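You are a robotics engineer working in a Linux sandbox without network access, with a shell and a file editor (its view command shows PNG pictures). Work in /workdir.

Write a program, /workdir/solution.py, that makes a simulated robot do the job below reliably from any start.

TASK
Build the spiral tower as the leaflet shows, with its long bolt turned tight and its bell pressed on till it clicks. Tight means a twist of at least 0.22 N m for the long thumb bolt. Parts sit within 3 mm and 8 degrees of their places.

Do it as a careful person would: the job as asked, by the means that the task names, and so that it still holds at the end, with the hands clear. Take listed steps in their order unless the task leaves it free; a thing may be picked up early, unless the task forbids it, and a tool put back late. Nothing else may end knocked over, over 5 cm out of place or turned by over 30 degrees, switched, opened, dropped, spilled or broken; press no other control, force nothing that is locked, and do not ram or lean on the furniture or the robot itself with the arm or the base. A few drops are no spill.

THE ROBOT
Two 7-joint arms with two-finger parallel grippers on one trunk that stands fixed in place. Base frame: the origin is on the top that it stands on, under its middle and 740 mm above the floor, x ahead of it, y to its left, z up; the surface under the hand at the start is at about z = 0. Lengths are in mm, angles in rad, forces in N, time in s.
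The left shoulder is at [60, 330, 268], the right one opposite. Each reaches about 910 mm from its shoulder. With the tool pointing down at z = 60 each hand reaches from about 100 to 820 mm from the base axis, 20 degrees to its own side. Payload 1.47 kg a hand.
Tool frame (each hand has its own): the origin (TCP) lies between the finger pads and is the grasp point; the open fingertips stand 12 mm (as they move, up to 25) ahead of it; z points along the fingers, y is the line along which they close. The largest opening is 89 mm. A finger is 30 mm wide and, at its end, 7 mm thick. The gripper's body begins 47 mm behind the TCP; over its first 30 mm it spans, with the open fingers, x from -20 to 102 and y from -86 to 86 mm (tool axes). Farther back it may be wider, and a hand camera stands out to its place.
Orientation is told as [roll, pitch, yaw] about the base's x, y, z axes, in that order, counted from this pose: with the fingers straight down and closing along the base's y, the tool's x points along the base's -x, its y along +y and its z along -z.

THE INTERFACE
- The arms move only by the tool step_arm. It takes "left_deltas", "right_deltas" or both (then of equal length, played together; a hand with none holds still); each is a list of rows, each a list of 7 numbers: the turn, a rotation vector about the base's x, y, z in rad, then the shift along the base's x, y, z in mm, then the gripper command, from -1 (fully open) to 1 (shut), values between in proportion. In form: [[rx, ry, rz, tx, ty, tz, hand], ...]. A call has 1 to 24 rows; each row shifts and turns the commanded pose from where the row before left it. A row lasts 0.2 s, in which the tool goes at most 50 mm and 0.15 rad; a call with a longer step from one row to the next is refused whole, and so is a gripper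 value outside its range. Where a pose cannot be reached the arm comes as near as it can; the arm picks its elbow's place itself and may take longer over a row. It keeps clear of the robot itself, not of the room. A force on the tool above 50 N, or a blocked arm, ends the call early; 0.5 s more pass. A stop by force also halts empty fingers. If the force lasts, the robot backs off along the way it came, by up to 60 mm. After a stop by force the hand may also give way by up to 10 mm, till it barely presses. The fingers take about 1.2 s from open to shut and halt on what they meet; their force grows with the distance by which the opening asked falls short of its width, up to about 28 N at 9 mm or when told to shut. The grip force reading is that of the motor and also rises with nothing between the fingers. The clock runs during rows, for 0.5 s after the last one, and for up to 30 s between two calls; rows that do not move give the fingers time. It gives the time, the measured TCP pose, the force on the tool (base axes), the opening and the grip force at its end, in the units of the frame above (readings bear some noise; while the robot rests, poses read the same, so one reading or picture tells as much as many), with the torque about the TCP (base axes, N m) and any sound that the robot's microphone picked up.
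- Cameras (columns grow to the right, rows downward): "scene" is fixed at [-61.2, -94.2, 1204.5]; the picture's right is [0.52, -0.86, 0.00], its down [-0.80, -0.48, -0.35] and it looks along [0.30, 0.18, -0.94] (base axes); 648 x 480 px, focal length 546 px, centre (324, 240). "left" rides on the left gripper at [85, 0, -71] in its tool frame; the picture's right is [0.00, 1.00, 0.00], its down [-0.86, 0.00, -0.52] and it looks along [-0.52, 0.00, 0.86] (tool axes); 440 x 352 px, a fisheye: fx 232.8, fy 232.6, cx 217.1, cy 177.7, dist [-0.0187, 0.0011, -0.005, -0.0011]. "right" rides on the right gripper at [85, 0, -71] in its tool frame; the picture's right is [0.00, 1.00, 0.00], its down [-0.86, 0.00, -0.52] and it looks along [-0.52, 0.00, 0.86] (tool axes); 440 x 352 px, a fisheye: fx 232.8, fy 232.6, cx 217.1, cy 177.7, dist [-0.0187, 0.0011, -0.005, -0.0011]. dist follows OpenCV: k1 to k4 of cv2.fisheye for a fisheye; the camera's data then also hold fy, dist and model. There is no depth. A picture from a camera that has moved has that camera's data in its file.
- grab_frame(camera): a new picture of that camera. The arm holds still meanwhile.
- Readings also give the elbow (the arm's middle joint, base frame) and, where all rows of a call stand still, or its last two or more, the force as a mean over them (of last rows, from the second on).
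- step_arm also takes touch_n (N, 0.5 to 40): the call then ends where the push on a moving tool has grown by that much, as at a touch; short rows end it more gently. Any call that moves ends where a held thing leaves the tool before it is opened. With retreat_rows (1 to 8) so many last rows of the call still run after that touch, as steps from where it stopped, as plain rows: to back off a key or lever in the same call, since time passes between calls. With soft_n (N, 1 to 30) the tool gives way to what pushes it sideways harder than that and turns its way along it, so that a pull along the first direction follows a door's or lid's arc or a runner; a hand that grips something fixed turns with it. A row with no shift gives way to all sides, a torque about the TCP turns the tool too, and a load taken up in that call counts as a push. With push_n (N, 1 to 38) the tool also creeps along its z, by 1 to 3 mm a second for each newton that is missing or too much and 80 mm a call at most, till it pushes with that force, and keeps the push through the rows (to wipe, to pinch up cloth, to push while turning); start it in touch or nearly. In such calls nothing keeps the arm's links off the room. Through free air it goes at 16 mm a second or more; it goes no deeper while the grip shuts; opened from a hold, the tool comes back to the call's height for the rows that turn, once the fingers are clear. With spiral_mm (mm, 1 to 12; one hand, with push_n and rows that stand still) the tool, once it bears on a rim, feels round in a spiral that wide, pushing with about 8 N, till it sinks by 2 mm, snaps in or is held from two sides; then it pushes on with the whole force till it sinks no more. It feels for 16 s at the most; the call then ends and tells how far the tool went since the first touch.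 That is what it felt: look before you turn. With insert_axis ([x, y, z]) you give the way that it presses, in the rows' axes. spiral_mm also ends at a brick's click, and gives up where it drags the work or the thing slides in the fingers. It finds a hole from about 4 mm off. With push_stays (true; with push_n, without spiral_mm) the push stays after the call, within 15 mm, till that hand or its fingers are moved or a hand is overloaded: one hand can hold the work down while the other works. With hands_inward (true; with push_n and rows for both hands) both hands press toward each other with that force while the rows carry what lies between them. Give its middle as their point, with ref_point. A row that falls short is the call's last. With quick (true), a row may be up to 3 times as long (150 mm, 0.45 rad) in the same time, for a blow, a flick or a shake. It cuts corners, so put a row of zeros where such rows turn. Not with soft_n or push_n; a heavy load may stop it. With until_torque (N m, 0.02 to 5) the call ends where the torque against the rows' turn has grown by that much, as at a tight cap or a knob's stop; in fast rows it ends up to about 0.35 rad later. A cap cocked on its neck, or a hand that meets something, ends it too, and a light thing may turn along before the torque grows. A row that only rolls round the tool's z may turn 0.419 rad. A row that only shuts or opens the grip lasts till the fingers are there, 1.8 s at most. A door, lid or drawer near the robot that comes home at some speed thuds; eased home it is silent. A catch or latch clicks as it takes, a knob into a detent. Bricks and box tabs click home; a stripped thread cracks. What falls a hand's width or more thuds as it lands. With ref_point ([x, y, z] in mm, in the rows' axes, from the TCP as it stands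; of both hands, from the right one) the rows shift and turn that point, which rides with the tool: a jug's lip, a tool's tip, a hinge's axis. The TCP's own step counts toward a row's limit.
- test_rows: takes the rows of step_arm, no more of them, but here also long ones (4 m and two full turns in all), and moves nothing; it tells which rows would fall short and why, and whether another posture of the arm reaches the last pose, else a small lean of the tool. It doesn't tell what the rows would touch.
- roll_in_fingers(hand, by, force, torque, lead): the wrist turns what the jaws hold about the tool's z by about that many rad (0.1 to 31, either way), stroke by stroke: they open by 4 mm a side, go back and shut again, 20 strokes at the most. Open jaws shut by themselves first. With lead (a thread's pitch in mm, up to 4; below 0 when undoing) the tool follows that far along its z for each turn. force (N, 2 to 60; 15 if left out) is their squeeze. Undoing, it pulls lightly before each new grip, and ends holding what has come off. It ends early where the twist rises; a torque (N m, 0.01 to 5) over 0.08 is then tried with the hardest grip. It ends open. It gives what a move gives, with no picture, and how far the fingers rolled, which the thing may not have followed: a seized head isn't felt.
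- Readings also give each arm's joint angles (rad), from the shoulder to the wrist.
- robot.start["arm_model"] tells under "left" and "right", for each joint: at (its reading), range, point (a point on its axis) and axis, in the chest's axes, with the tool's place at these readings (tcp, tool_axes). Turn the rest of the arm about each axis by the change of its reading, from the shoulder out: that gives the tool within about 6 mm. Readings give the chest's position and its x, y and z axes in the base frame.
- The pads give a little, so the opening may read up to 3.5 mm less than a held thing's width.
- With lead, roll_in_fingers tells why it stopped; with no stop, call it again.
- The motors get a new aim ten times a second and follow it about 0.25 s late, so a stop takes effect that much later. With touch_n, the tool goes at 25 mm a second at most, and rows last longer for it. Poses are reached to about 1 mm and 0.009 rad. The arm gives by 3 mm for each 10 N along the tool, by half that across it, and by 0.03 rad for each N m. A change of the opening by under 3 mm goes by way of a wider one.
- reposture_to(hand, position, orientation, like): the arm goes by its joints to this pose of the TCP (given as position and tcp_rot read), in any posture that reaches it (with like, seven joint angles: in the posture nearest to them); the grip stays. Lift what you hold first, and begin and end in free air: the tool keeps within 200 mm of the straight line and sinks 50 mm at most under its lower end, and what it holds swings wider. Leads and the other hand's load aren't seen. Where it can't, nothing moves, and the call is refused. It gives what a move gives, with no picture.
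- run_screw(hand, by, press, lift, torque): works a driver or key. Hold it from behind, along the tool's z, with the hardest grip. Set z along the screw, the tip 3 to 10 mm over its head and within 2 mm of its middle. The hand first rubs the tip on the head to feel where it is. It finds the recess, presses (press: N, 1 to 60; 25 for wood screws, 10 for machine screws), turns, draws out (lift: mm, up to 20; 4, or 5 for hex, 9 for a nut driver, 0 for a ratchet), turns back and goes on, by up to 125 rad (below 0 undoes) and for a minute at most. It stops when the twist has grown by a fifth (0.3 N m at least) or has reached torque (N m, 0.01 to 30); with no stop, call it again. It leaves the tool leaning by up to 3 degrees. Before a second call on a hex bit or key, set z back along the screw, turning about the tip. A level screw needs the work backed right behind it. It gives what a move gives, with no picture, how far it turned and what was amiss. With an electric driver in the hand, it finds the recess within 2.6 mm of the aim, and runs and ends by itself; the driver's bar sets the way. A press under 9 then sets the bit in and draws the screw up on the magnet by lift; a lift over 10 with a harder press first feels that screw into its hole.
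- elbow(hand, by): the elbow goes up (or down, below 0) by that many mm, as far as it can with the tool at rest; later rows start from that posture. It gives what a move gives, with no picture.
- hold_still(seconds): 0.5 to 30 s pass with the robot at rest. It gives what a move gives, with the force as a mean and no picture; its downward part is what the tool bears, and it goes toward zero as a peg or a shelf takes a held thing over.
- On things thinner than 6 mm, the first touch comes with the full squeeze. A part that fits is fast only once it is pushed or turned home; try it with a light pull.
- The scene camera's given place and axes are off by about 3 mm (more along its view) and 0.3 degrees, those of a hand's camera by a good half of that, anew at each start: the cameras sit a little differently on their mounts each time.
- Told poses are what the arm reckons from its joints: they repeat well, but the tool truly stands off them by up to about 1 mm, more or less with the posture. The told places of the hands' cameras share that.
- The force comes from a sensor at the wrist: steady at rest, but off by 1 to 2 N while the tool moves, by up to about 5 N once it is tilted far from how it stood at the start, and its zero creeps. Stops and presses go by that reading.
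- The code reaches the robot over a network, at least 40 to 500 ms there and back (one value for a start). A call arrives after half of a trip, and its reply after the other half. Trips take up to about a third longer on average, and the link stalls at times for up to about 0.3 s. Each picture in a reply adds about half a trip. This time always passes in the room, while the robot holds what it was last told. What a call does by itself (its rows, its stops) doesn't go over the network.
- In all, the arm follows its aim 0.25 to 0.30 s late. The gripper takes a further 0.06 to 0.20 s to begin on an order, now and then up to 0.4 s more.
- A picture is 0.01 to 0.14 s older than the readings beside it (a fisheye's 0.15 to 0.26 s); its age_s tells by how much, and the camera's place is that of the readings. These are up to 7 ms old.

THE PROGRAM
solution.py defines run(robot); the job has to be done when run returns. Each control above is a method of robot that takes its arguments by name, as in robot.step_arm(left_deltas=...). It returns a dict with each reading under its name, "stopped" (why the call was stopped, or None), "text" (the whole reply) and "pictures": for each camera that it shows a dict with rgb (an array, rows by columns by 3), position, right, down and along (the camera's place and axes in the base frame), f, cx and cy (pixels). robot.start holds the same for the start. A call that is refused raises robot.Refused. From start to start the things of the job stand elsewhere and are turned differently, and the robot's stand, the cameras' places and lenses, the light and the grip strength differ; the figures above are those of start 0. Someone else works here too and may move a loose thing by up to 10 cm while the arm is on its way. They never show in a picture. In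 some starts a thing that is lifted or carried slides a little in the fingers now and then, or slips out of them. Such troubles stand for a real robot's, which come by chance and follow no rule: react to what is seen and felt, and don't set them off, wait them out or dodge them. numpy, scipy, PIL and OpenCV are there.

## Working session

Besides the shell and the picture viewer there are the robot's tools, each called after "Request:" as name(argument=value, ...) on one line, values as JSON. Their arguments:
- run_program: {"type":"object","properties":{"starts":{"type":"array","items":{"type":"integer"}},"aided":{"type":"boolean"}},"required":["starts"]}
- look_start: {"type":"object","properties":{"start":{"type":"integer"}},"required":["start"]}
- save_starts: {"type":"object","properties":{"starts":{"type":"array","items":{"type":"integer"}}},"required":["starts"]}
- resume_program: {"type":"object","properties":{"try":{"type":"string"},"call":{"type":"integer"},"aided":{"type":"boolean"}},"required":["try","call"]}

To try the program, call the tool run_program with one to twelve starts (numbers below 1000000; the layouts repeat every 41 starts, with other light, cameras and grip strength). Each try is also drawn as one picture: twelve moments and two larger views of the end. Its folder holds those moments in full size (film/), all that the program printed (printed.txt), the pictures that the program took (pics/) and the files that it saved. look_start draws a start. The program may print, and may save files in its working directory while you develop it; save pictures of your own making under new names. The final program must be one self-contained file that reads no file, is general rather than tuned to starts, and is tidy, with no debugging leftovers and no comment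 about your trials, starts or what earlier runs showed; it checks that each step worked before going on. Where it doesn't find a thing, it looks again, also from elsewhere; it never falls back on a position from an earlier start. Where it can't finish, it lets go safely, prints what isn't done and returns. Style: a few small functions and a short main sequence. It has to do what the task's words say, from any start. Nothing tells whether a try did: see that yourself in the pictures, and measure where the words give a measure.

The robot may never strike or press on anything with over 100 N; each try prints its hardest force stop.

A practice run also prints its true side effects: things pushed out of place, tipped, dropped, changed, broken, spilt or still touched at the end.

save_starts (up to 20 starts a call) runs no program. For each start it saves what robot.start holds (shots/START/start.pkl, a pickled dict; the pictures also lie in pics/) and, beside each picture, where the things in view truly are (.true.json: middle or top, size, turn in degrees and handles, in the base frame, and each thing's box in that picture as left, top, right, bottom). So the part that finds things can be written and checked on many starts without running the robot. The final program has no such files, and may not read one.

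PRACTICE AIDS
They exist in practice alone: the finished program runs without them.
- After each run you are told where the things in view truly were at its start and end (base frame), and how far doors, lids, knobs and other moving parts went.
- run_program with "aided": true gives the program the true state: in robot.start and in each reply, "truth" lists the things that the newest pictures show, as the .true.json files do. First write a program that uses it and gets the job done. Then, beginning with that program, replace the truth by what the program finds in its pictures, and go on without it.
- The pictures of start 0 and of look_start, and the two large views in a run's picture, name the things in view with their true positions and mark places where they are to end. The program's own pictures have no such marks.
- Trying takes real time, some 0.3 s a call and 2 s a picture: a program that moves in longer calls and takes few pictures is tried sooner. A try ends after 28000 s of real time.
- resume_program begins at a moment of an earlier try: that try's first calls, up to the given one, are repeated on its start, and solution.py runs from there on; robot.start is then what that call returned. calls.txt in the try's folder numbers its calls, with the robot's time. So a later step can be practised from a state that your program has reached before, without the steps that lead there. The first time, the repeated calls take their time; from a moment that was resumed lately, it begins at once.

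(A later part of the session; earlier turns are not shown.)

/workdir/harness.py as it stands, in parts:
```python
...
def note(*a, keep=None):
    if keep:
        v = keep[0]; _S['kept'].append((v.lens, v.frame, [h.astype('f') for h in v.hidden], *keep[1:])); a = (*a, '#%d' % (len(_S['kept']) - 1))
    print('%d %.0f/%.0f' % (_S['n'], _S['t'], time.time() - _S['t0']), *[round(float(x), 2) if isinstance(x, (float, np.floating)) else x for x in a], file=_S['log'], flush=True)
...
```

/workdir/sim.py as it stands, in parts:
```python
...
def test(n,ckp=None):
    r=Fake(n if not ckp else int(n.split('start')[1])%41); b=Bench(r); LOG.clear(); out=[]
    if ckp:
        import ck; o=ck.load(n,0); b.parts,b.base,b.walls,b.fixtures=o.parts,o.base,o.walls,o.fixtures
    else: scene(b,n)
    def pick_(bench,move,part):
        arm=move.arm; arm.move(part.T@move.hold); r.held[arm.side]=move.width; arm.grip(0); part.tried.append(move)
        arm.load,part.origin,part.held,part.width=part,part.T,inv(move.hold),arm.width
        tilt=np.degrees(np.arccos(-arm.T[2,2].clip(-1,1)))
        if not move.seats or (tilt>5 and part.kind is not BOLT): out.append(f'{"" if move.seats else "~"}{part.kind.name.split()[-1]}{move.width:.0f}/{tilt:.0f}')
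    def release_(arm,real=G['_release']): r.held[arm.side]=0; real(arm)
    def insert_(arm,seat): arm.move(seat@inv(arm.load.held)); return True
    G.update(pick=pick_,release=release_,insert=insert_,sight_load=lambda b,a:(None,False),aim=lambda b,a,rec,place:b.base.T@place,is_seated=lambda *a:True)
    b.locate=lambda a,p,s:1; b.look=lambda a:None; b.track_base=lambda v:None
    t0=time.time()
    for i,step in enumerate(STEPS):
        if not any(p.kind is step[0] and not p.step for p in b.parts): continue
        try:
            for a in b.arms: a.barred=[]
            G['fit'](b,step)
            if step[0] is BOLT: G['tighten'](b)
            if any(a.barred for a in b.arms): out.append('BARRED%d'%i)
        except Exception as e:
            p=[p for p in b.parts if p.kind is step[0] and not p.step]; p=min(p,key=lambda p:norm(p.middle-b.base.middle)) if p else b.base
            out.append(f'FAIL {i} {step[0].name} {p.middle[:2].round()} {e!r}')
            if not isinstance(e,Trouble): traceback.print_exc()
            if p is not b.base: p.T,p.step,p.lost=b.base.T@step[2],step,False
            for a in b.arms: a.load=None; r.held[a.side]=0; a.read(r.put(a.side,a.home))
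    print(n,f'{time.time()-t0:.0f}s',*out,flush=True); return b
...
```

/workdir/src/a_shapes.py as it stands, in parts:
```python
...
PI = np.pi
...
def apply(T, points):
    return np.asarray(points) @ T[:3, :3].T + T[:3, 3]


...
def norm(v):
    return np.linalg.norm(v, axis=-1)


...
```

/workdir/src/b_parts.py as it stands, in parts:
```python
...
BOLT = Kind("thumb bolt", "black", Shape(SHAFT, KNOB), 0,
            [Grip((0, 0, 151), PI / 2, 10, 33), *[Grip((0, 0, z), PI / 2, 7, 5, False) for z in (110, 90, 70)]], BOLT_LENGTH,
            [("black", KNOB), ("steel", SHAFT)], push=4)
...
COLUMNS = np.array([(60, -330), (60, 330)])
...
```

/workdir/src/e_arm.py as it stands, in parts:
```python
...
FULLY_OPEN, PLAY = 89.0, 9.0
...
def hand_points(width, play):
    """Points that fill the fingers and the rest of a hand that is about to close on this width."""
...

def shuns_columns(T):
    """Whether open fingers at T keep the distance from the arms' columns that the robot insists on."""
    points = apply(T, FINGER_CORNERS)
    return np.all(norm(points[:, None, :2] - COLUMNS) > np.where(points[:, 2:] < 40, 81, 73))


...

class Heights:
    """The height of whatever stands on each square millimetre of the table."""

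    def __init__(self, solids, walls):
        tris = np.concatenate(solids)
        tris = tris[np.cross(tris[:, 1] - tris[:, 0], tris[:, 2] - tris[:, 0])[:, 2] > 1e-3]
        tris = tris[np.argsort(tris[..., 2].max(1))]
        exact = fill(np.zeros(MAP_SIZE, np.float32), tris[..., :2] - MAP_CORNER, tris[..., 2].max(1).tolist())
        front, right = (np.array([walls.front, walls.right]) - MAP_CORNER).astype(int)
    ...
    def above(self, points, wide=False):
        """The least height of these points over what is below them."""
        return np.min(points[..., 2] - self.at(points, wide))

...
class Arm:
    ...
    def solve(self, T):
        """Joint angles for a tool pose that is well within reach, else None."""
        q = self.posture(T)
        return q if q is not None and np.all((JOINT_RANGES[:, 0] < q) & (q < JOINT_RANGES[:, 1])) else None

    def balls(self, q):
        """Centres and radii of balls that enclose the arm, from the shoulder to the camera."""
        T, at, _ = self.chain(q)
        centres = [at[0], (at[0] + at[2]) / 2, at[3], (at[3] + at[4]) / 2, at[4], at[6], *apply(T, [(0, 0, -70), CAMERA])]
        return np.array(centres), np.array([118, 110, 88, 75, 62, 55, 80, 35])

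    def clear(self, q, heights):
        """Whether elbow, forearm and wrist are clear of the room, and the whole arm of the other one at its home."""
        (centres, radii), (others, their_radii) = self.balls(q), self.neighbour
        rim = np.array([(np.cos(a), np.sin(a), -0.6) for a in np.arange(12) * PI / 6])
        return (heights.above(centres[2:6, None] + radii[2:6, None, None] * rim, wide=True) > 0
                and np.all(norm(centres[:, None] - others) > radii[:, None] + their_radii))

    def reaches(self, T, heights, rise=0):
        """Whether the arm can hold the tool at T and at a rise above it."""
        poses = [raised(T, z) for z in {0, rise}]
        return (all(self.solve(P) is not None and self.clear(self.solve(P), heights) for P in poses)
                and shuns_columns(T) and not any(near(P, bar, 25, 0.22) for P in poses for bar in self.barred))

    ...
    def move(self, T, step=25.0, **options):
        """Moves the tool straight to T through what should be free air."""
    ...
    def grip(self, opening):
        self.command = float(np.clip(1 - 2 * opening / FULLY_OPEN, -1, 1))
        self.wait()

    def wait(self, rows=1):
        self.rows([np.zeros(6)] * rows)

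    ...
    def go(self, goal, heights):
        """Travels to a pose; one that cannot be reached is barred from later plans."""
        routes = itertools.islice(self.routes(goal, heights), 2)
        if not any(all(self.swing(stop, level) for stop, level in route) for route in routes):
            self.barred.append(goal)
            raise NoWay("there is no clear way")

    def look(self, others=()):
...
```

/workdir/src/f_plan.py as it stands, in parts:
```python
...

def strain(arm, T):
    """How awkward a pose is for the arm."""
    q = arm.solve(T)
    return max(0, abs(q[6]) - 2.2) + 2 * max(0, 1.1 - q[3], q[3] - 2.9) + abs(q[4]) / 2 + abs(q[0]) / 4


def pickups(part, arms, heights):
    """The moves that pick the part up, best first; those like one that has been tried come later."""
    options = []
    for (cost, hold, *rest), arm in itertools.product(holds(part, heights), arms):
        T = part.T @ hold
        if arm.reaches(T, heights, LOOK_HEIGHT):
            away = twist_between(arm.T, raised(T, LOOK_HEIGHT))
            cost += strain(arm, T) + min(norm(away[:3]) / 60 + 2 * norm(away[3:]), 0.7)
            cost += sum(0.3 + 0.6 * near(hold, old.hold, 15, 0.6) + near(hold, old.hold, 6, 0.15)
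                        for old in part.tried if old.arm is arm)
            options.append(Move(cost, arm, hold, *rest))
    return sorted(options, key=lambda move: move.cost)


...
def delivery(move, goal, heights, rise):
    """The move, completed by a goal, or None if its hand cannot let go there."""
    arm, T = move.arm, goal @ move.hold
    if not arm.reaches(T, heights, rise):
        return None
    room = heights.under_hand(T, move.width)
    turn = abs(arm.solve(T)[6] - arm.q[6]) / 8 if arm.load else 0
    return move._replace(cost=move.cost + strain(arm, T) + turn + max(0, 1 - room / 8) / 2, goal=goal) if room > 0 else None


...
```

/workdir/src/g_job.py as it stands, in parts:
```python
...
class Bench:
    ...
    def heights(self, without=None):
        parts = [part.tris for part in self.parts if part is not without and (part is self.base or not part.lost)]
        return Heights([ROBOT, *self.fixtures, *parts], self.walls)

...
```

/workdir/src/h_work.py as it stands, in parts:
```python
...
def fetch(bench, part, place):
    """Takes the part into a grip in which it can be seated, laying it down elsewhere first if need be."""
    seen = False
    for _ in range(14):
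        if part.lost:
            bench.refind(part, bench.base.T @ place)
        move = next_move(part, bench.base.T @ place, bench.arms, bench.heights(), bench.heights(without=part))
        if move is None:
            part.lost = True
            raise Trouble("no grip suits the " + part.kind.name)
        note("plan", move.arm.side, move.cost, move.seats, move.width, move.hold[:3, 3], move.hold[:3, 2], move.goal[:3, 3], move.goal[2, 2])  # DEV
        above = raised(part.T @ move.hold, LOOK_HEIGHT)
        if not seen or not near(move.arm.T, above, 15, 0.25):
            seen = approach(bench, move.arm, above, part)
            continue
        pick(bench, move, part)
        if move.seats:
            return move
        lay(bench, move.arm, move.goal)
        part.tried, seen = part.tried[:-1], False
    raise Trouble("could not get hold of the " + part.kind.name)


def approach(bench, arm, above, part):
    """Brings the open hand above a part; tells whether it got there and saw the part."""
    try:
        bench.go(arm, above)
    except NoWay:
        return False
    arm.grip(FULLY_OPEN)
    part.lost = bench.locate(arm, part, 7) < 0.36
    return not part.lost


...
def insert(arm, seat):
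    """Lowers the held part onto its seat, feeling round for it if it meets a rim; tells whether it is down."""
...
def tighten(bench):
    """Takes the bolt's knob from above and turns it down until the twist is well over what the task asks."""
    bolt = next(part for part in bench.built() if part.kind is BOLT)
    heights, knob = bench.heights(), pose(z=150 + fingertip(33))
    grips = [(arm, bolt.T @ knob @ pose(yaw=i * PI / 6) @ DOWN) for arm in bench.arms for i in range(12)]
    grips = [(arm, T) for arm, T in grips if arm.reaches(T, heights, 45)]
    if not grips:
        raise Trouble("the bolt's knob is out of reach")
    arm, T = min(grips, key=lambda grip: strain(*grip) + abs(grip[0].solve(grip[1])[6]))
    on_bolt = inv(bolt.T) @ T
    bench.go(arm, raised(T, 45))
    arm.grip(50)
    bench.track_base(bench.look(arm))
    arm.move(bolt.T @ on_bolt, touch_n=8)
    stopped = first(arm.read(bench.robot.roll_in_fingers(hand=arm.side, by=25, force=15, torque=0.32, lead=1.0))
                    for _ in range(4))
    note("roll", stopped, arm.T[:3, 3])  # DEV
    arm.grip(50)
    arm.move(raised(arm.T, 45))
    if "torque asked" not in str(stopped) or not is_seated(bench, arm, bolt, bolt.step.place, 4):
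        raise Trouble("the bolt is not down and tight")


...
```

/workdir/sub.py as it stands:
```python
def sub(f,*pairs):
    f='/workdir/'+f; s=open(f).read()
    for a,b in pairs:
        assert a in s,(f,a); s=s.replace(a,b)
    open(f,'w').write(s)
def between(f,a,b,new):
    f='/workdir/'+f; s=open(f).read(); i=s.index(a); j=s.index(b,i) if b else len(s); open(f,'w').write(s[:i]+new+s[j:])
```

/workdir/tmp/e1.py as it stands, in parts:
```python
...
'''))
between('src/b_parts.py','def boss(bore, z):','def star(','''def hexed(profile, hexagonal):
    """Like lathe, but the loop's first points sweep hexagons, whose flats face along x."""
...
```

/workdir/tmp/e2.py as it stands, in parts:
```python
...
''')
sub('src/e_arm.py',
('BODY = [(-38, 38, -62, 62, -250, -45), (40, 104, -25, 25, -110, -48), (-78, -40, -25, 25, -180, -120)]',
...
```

View /workdir/tmp/h.png

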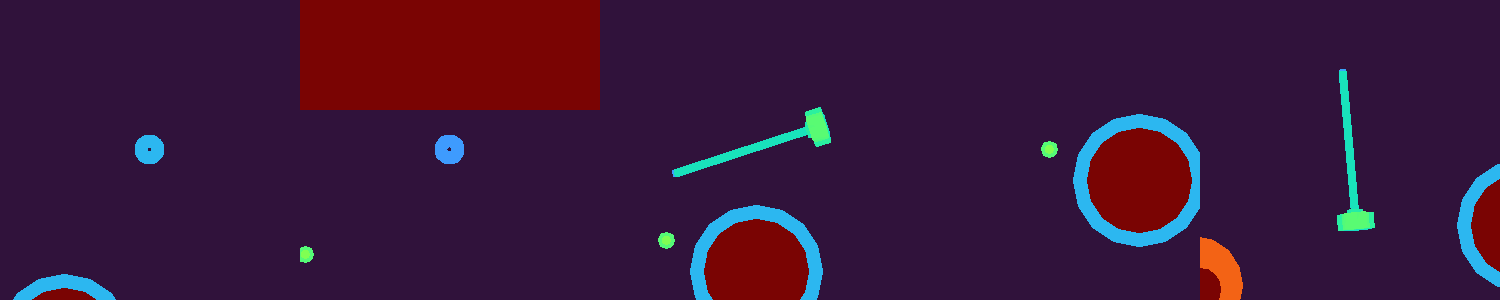

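```bash
cd /workdir; cat > tmp/e3.py <<'E'
import sys; sys.path.insert(0,'/workdir')
from sub import *
between('src/e_arm.py','def shuns_columns(T):','class Heights:','')
sub('src/e_arm.py',
('''                and shuns_columns(T) and not any(''','''                and not any('''),
('np.array([118, 110, 88, 75, 62, 55, 80, 35])','np.array([75, 75, 88, 75, 62, 55, 70, 35])'))
between('src/e_arm.py','    def clear(self, q','    def reaches(','''    def gap(self, q):
        """The room between this arm and the other one at its home."""
        (centres, radii), (others, their_radii) = self.balls(q), self.neighbour
        return np.min(norm(centres[:, None] - others) - radii[:, None] - their_radii)

    def clear(self, q, heights):
        """Whether elbow, forearm and wrist are clear of the room, and the whole arm of the other one."""
        centres, radii = self.balls(q)
        rim = np.array([(np.cos(a), np.sin(a), -0.6) for a in np.arange(12) * PI / 6])
        return heights.above(centres[2:6, None] + radii[2:6, None, None] * rim, wide=True) > 0 and self.gap(q) > 0

''')
between('src/f_plan.py','def strain(','def pickups(','''def strain(arm, T, width):
    """How awkward a pose is for the arm, and how near to what the robot shuns: the other arm and the columns."""
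    q, fingers = arm.solve(T), apply(T, np.concatenate(hand_points(round(width), PLAY)))
    crowding = np.max(np.where(fingers[:, 2:] < 22, 82, 74) - norm(fingers[:, None, :2] - COLUMNS))
    return (max(0, abs(q[6]) - 2.2) + 2 * max(0, 1.1 - q[3], q[3] - 2.9) + abs(q[4]) / 2 + abs(q[0]) / 4
            + max(0, crowding) / 3 + max(0, 55 - arm.gap(q)) / 20)


''')
sub('src/f_plan.py',('(cost, hold, *rest), arm in','(cost, hold, width, lean), arm in'),('cost += strain(arm, T) +','cost += strain(arm, T, width) +'),('hold, *rest))','hold, width, lean))'),
('''    return move._replace(cost=move.cost + strain(arm, T) + turn + max(0, 1 - room / 8) / 2, goal=goal) if room > 0 else None''',
'''    cost = move.cost + strain(arm, T, move.width) + turn + max(0, 1 - room / 8) / 2
    return move._replace(cost=cost, goal=goal) if room > 0 else None'''))
sub('src/h_work.py',('strain(*grip)','strain(*grip, 33)'),
('seen = approach(bench, move.arm, above, part)','seen = approach(bench, move, above, part)'),
('''def approach(bench, arm, above, part):
    """Brings the open hand above a part; tells whether it got there and saw the part."""
    try:
''','''def approach(bench, move, above, part):
    """Brings the hand above a part, open just enough for it; tells whether it got there and saw the part."""
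    arm, opening = move.arm, move.width + PLAY
    if opening < arm.width:
        arm.grip(opening)
    try:
'''),
('''    arm.grip(FULLY_OPEN)
    part.lost = bench''','''    arm.grip(opening)
    part.lost = bench'''))
sub('src/b_parts.py',('for z in (110, 90, 70)]','for z in (110, 90, 70, 45, 20)]'))
sub('src/e_arm.py',('''        self.command = float(np.clip(1 - 2 * opening / FULLY_OPEN, -1, 1))
        self.wait()
''','''        command = float(np.clip(1 - 2 * opening / FULLY_OPEN, -1, 1))
        if command != self.command:
            self.command = command
            self.wait()
'''),
('''            self.barred.append(goal)
''','''            self.barred.append(goal)
            note("NoWay", self.side, self.T[:3, 3], goal[:3, 3], goal[:3, 2], self.q, self.solve(goal), bool(self.load))  # DEV
'''))
sub('sim.py',("out.append('BARRED%d'%i)","out.append('BARRED%d'%i); print([l for l in LOG if l[0]=='NoWay'][-1:])"),("out.append(f'FAIL {i}","print([l for l in LOG if l[0]=='NoWay'][-1:]); out.append(f'FAIL {i}"))
E
python tmp/e3.py;  export OMP_NUM_THREADS=1; (timeout 570 python sim.py 28 22 24 26 30 8 > tmp/o1.txt 2>&1 &  timeout 570 python sim.py 13 1 15 23 25 29 > tmp/o2.txt 2>&1; wait); cat tmp/o1.txt tmp/o2.txt | sed -E 's/ ~[a-z]+[0-9]+\/(0|15|20|25)\b//g; s/array//g; s/  */ /g' | cut -c1-260
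```

```text
[]
28 22s FAIL 12 thumb bolt [ 182. -323.] Trouble('no grip suits the thumb bolt')
22 23s
24 28s
26 27s ~bolt33/30
30 25s
[]
8 67s FAIL 11 brass collar [ 251. -415.] Trouble('no grip suits the brass collar')
[('NoWay', 'right', ([ 51.46, -163.4 , 28.6 ]), ([413.02, 107.26, 348.85]), ([-0.67, 0.22, -0.71]), ([ 2.26, -0.2 , 0. , 3.03, -0.74, 0.9 , 2.81]), ([0.6 , 0.76, 0. , 0.73, 0.69, 2.08, 1.12]), True)]
13 31s ~cup68/35 FAIL 12 thumb bolt [ 136. -156.] NoWay('there is no clear way')
1 22s
15 22s
23 28s
25 24s
29 29s
```

```bash
cd /workdir && ls && wc -l src/*.py harness.py
```

```text
base_lib.py
build.sh
ck.py
dev.py
dims.py
explore.py
fitd.py
harness.py
kin.py
kk.py
kv.py
lg
lint.py
pics
py
runs
shots
sim.py
solution.py
src
start0
sub.py
tmp
tr
truth.pkl
vlib.py
why.py
  123 src/a_shapes.py
  156 src/b_parts.py
  166 src/c_vision.py
  253 src/d_find.py
  289 src/e_arm.py
  147 src/f_plan.py
  199 src/g_job.py
  271 src/h_work.py
   67 harness.py
 1671 total
```

```bash
cd /workdir && cat src/a_shapes.py src/b_parts.py
```

```text
import contextlib
import copy
import functools
import itertools
import re
from dataclasses import dataclass, replace
from typing import NamedTuple

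import cv2
import numpy as np
from scipy.spatial import ConvexHull
from scipy.spatial.transform import Rotation

PI = np.pi
UP = np.array([0.0, 0.0, 1.0])


# ---------------------------------------------------------------- poses

def pose(x=0.0, y=0.0, z=0.0, yaw=0.0, pitch=0.0, roll=0.0):
    T = np.eye(4)
    T[:3, :3] = Rotation.from_euler("xyz", [roll, pitch, yaw]).as_matrix()
    T[:3, 3] = x, y, z
    return T


def inv(T):
    return np.linalg.inv(T)


def apply(T, points):
    return np.asarray(points) @ T[:3, :3].T + T[:3, 3]


def nudged(T, twist):
    """T shifted by twist[:3] and turned about its own origin by twist[3:], in base axes."""
    N = T.copy()
    N[:3, :3] = Rotation.from_rotvec(twist[3:]).as_matrix() @ T[:3, :3]
    N[:3, 3] += twist[:3]
    return N


def twist_between(A, B):
    return np.r_[B[:3, 3] - A[:3, 3], Rotation.from_matrix(B[:3, :3] @ A[:3, :3].T).as_rotvec()]


def raised(T, height):
    return pose(z=height) @ T


def near(A, B, distance, angle):
    away = twist_between(A, B)
    return norm(away[:3]) < distance and norm(away[3:]) < angle


def at_least(T, level):
    return raised(T, max(0, level - T[2, 3]))


def wrap(angle):
    return (angle + PI) % (2 * PI) - PI


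def heading(T):
    return np.arctan2(T[1, 0], T[0, 0])


def norm(v):
    return np.linalg.norm(v, axis=-1)


# ---------------------------------------------------------------- shapes

def loft(sections, closed=False):
    """Outward triangles of the solid through a row of equally long loops."""
    a = np.asarray(sections, float)
    b = np.roll(a, -1, 0)
    caps = []
    if not closed:
        caps = [[s[0], s[i], s[i + 1]] for s in (a[0][::-1], a[-1]) for i in range(1, len(s) - 1)]
        a, b = a[:-1], b[:-1]
    c, d = np.roll(a, -1, 1), np.roll(b, -1, 1)
    tris = np.concatenate([np.stack(t, 2).reshape(-1, 3, 3) for t in ((a, c, d), (a, d, b))]
                          + [np.reshape(caps, (-1, 3, 3))])
    return tris if np.linalg.det(tris).sum() > 0 else tris[:, ::-1]


def lathe(profile, sides=32, x=0.0, y=0.0):
    """The solid swept by a loop of (radius, height) about an upright axis."""
    angles = PI / 2 + np.arange(sides) * 2 * PI / sides
    return loft([[(x + r * np.cos(a), y + r * np.sin(a), z) for r, z in profile] for a in angles], True)


def ring(inner, outer, z0, z1, **where):
    return lathe([(inner, z0), (outer, z0), (outer, z1), (inner, z1)], **where)


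def box(x0, x1, y0, y1, z0, z1):
    return loft([[(x0, y0, z), (x1, y0, z), (x1, y1, z), (x0, y1, z)] for z in (z0, z1)])


class Shape:
    """Triangles, and points along the edges at which a picture can show a line."""

    def __init__(self, *solids, spacing=1.5):
        tris = np.concatenate(solids)
        normals = np.cross(tris[:, 1] - tris[:, 0], tris[:, 2] - tris[:, 0])
        keep = norm(normals) > 1e-6
        self.tris, self.normals = tris[keep], normals[keep] / norm(normals[keep])[:, None]
        self.corners = np.unique(self.tris.reshape(-1, 3).round(3), axis=0)
        faces, rows = {}, []
        for tri, normal in zip(self.tris.round(3) + 0.0, self.normals):
            for a, b in zip(tri, np.roll(tri, 1, 0)):
                faces[(*a, *b)] = normal
        for ends, left in faces.items():
            right = faces.get(ends[3:] + ends[:3])
            if right is not None and ends[:3] < ends[3:] and left @ right < 0.998:
                a, b = np.reshape(ends, (2, 3))
                count = max(1, round(norm(b - a) / spacing))
                rows += [(a + (b - a) * (i + 0.5) / count, (b - a) / norm(b - a), left, right)
                         for i in range(count)]
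        self.points, self.tangents, self.left, self.right = np.swapaxes(rows, 0, 1)
        self.sharp = np.sum(self.left * self.right, 1) < 0.8


# ---------------------------------------------------------------- the parts

def hexed(profile, hexagonal):
    """Like lathe, but the loop's first points sweep hexagons, whose flats face along x."""
    sections = []
    for i in range(24):
        angle, swell = PI / 2 + i * PI / 12, 1 / np.cos((i % 4 - 2) * PI / 12)
        loop = [(r * swell if k < hexagonal else r, z) for k, (r, z) in enumerate(profile)]
        sections.append([(r * np.cos(angle), r * np.sin(angle), z) for r, z in loop])
    return loft(sections, True)


def boss(bore, z):
    return hexed([(11, z), (11, z + 4.7), (9.8, z + 5.9), (bore + 1.2, z + 5.9), (bore, z + 4.7), (bore, z)], 3)


def hub(bore, radius, height):
    """A bored cylinder with a socket for a boss underneath."""
    return hexed([(11.4, 6.3), (11.4, 0), (radius, 0), (radius, height), (bore, height), (bore, 6.3)], 2)


def star(z0, z1):
    """The bolt's knob, with two of its six lobes along y."""
    outline = [(r, PI / 2 + i * PI / 3 + turn) for i in range(6) for r, turn in ((17, -0.085), (17, 0.085), (13.8, PI / 6))]
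    return loft([[(0, 0, z) if axis else (r * np.cos(a), r * np.sin(a), z)
                  for axis, z in ((True, z0), (False, z0), (False, z1), (True, z1))] for r, a in outline], True)


def board(length, width, height, corner=8.0):
    outline = [(sx * (length / 2 - corner) + corner * np.cos(a), sy * (width / 2 - corner) + corner * np.sin(a))
               for k, (sx, sy) in enumerate([(1, 1), (-1, 1), (-1, -1), (1, -1)])
               for a in (k + np.linspace(0, 1, 5)) * PI / 2]
    return loft([[(x, y, z) for x, y in outline] for z in (0, height)])


def half_turn(r0, r1, z0, z1):
    """A strip that sinks by one ramp's height on its way round the -x side."""
    return loft([[(-r * np.sin(PI * t), r * np.cos(PI * t), z + RAMP_RISE * (1 - t))
                  for r, z in ((r0, z0), (r1, z0), (r1, z1), (r0, z1))] for t in np.linspace(0, 1, 19)])


def trough(y0, y1, z0, z1):
    """A strip that slopes along the chute."""
    return loft([[(x, y, z + fall) for y, z in ((y0, z0), (y1, z0), (y1, z1), (y0, z1))]
                 for x, fall in ((-32.7, 0), (32.7, -4.8))])


def all_round(z, depth, width, count=12, fits=True):
    return [Grip((0, 0, z), PI * i / count, depth, width, fits) for i in range(count)]


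def radial(radius, z, degrees, depth, width, fits=True):
    """Grips that close along a radius of the part."""
    return [Grip((radius * np.cos(a), radius * np.sin(a), z), a, depth, width, fits) for a in np.radians(degrees)]


class Grip(NamedTuple):
    """Where the pads meet a part: the middle of that line, the way they close, and half the line's length."""
    point: tuple
    angle: float
    depth: float
    width: float
    fits: bool = True   # false for a grip that only serves to move the part about


@dataclass(eq=False)
class Kind:
    name: str
    colour: str
    shape: Shape
    turns: int           # how often it looks the same in a full turn; 0 if its turn does not matter
    grips: list = ()
    socket: float = 6.0  # how deep it goes onto or into its seat
    coats: list = ()     # colour and triangles of each piece, if not all of one colour
    push: float = 14.0   # the force with which it is seated

    def __post_init__(self):
        self.coats = self.coats or [(self.colour, self.shape.tris)]


RAMP_RISE, BOARD_TOP, TRAY_FLOOR, BOLT_LENGTH = 12.0, 22.0, 4.0, 141.0
TOWER, WELL = pose(-40, 13, BOARD_TOP), pose(60, -32, BOARD_TOP)
RING = pose(yaw=2 * PI / 3) @ pose(45)

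BOARD = board(224, 156, BOARD_TOP)
BOSSES = np.concatenate([apply(TOWER, boss(2.6, 0)), box(-18.7, 0.7, -36.8, -27.2, BOARD_TOP, BOARD_TOP + 5),
                         apply(WELL, ring(4.7, 9.5, 0, 6))])
BASE = Kind("base", "wood", Shape(BOARD, BOSSES, spacing=2), 1, coats=[("wood", BOARD), ("black", BOSSES)])
DRUM = Kind("foot drum", "orange", Shape(hub(4.4, 20, 24), boss(4.4, 24)), 6, all_round(16, 8, 39.5))
CUP = Kind("catch cup", "white", Shape(
    lathe([(10, 0), (34.4, 0), (34.4, 15), (31.2, 15), (31.2, 3), (10, 3)], 48)), 0,
    all_round(9, 6, 68.5) + radial(31, 10, range(0, 360, 30), 5, 7, False))
CHUTE = Kind("chute", "orange", Shape(
    trough(-10.6, -8, 24, 34), trough(8, 10.6, 24, 34), trough(-9, 9, 24.2, 26.5), box(-19, 11, -10, 10, 0, 21)), 1,
    [Grip((-3, 0, 24), PI / 2, 9, 21), Grip((0, 0, 27), 0, 4, 65.4, False)])
GREEN = Kind("green ramp", "green", Shape(
    hub(4.4, 18, RAMP_RISE), boss(4.4, RAMP_RISE),
    half_turn(34.7, 37.2, 0.3, 10), half_turn(53.2, 55.3, 0.3, 10), half_turn(35.5, 54.5, 0.5, 2),
    *[apply(pose(yaw=a), box(17, 35, -4.3, 4.3, 8.5, 11.9)) for a in (5 * PI / 6, 7 * PI / 6)]), 1,
    radial(18.6, 7, range(140, 221, 20), 5, 73.2) + all_round(14.6, 2.4, 22, 3) + radial(0, 7, (70, 90, 110), 5, 36, False)
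    + radial(43.3, 16, (110, 130), 4, 24, False) + radial(43.3, 7, [250], 4, 24, False))
WHITE = replace(GREEN, name="white ramp", colour="white", coats=())
BRACKET = Kind("funnel bracket", "orange", Shape(
    hub(3.4, 17.1, 22), apply(RING, box(-30, -12, -8, 8, 17, 21.9)),
    apply(RING, lathe([(9.3, 16), (15, 16), (15, 22), (10.4, 22), (9.3, 20.9)]))), 1, all_round(15, 7, 34))
COLLAR = Kind("brass collar", "brass", Shape(ring(3.7, 13.3, 0, 8)), 0, all_round(4.5, 3.5, 26.3), 0, push=4)
SHAFT = lathe([(0, 0), (2, 0), (2.5, 1.5), (2.5, BOLT_LENGTH), (0, BOLT_LENGTH)], 16)
KNOB = np.concatenate([lathe([(0, BOLT_LENGTH), (6.6, BOLT_LENGTH), (6.6, 145), (0, 145)], 16), star(145, 158)])
BOLT = Kind("thumb bolt", "black", Shape(SHAFT, KNOB), 0,
            [Grip((0, 0, 151), PI / 2, 10, 33), *[Grip((0, 0, z), PI / 2, 7, 5, False) for z in (110, 90, 70, 45, 20)]], BOLT_LENGTH,
            [("black", KNOB), ("steel", SHAFT)], push=4)
POST = Kind("bell post", "black", Shape(lathe(
    [(0, 0), (3.7, 0), (4.4, 0.8), (4.4, 12.7), (6.6, 12.7), (6.6, 35), (2.6, 35), (2.6, 42.3), (0, 42.3)], 24)), 0,
    all_round(28, 7, 13.5), 12.7, push=10)
FUNNEL = Kind("funnel", "white", Shape(
    lathe([(6.8, 0), (8.8, 0), (8.8, 8), (24.4, 23), (24.4, 32.3), (21, 32.3), (21, 24), (6.8, 9)])), 0,
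    all_round(27.3, 5, 48.5), 8, [("white", ring(17, 24, 26, 32))], push=8)
BELL = Kind("bell", "brass", Shape(lathe(
    [(0, 7.7), (6.6, 7.7), (6.6, 15), (15.3, 5), (15.3, 0), (16.6, 0), (16.5, 5), (15.9, 9.5), (13.8, 13.5), (9.7, 17),
     (5.9, 18.5), (5.9, 29.5), (0, 29.5)])), 0, all_round(24.5, 5, 12.2), 7, push=34)
KINDS = [BASE, *[GREEN] * 4, *[WHITE] * 3, CUP, FUNNEL, DRUM, CHUTE, BRACKET, COLLAR, BELL, BOLT, POST]

LEAFLET_WIDTH, LEAFLET_LEAN = 400.0, 0.52
LEAFLET = np.concatenate([apply(pose(pitch=LEAFLET_LEAN), box(0, 5, -LEAFLET_WIDTH / 2, LEAFLET_WIDTH / 2, z, z + 15))
                          for z in range(0, 305, 15)])
TRAY = Kind("tray", "blue", Shape(
    box(-150, 150, -146, 146, 0, TRAY_FLOOR), *[box(x, x + 3, -146, 146, 0, 9) for x in (-150, 147)],
    *[box(-147, 147, y, y + 3, 0, 9) for y in (-146, 143)], spacing=4), 4)
HOLDERS = np.concatenate([lathe([(0, 0), (r, 0), (r, top), (0, top)], 12, 99, y)
                          for y, r, top in ((104, 14, 11), (-40, 10, 15), (-106, 11, 42))])
COLUMNS = np.array([(60, -330), (60, 330)])
POSTS = [(0, 0, 48, 125), (-4, -6, 20, 600)] + [(x, y, r, top) for x, y in COLUMNS for r, top in ((65, 12), (51, 330))]
ROBOT = np.concatenate([lathe([(0, 0), (r, 0), (r, top), (0, top)], 16, x, y) for x, y, r, top in POSTS])


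class Step(NamedTuple):
    """A part of the leaflet, the part that receives it, and its place in the base's frame."""
    kind: Kind
    onto: Kind
    place: np.ndarray


RAMPS = [DRUM, GREEN, WHITE, GREEN, WHITE, GREEN, WHITE, GREEN]
TOP = raised(TOWER, 24 + 7 * RAMP_RISE)
STEPS = [Step(DRUM, BASE, TOWER),
         Step(CUP, BASE, WELL),
         Step(CHUTE, BASE, pose(-4.6, -32, BOARD_TOP)),
         *[Step(RAMPS[i + 1], RAMPS[i], raised(TOWER, 24 + i * RAMP_RISE) @ pose(yaw=i * PI)) for i in range(7)],
         Step(BRACKET, GREEN, TOP),
         Step(COLLAR, BRACKET, raised(TOP, 22)),
         Step(BOLT, COLLAR, raised(TOP, 30 - BOLT_LENGTH)),
         Step(POST, BASE, raised(WELL, 6 - 12.7)),
         Step(FUNNEL, BRACKET, raised(TOP @ RING, 22 - 8.5)),
         Step(BELL, POST, raised(WELL, 6 + 22.3 - 7.7))]
```

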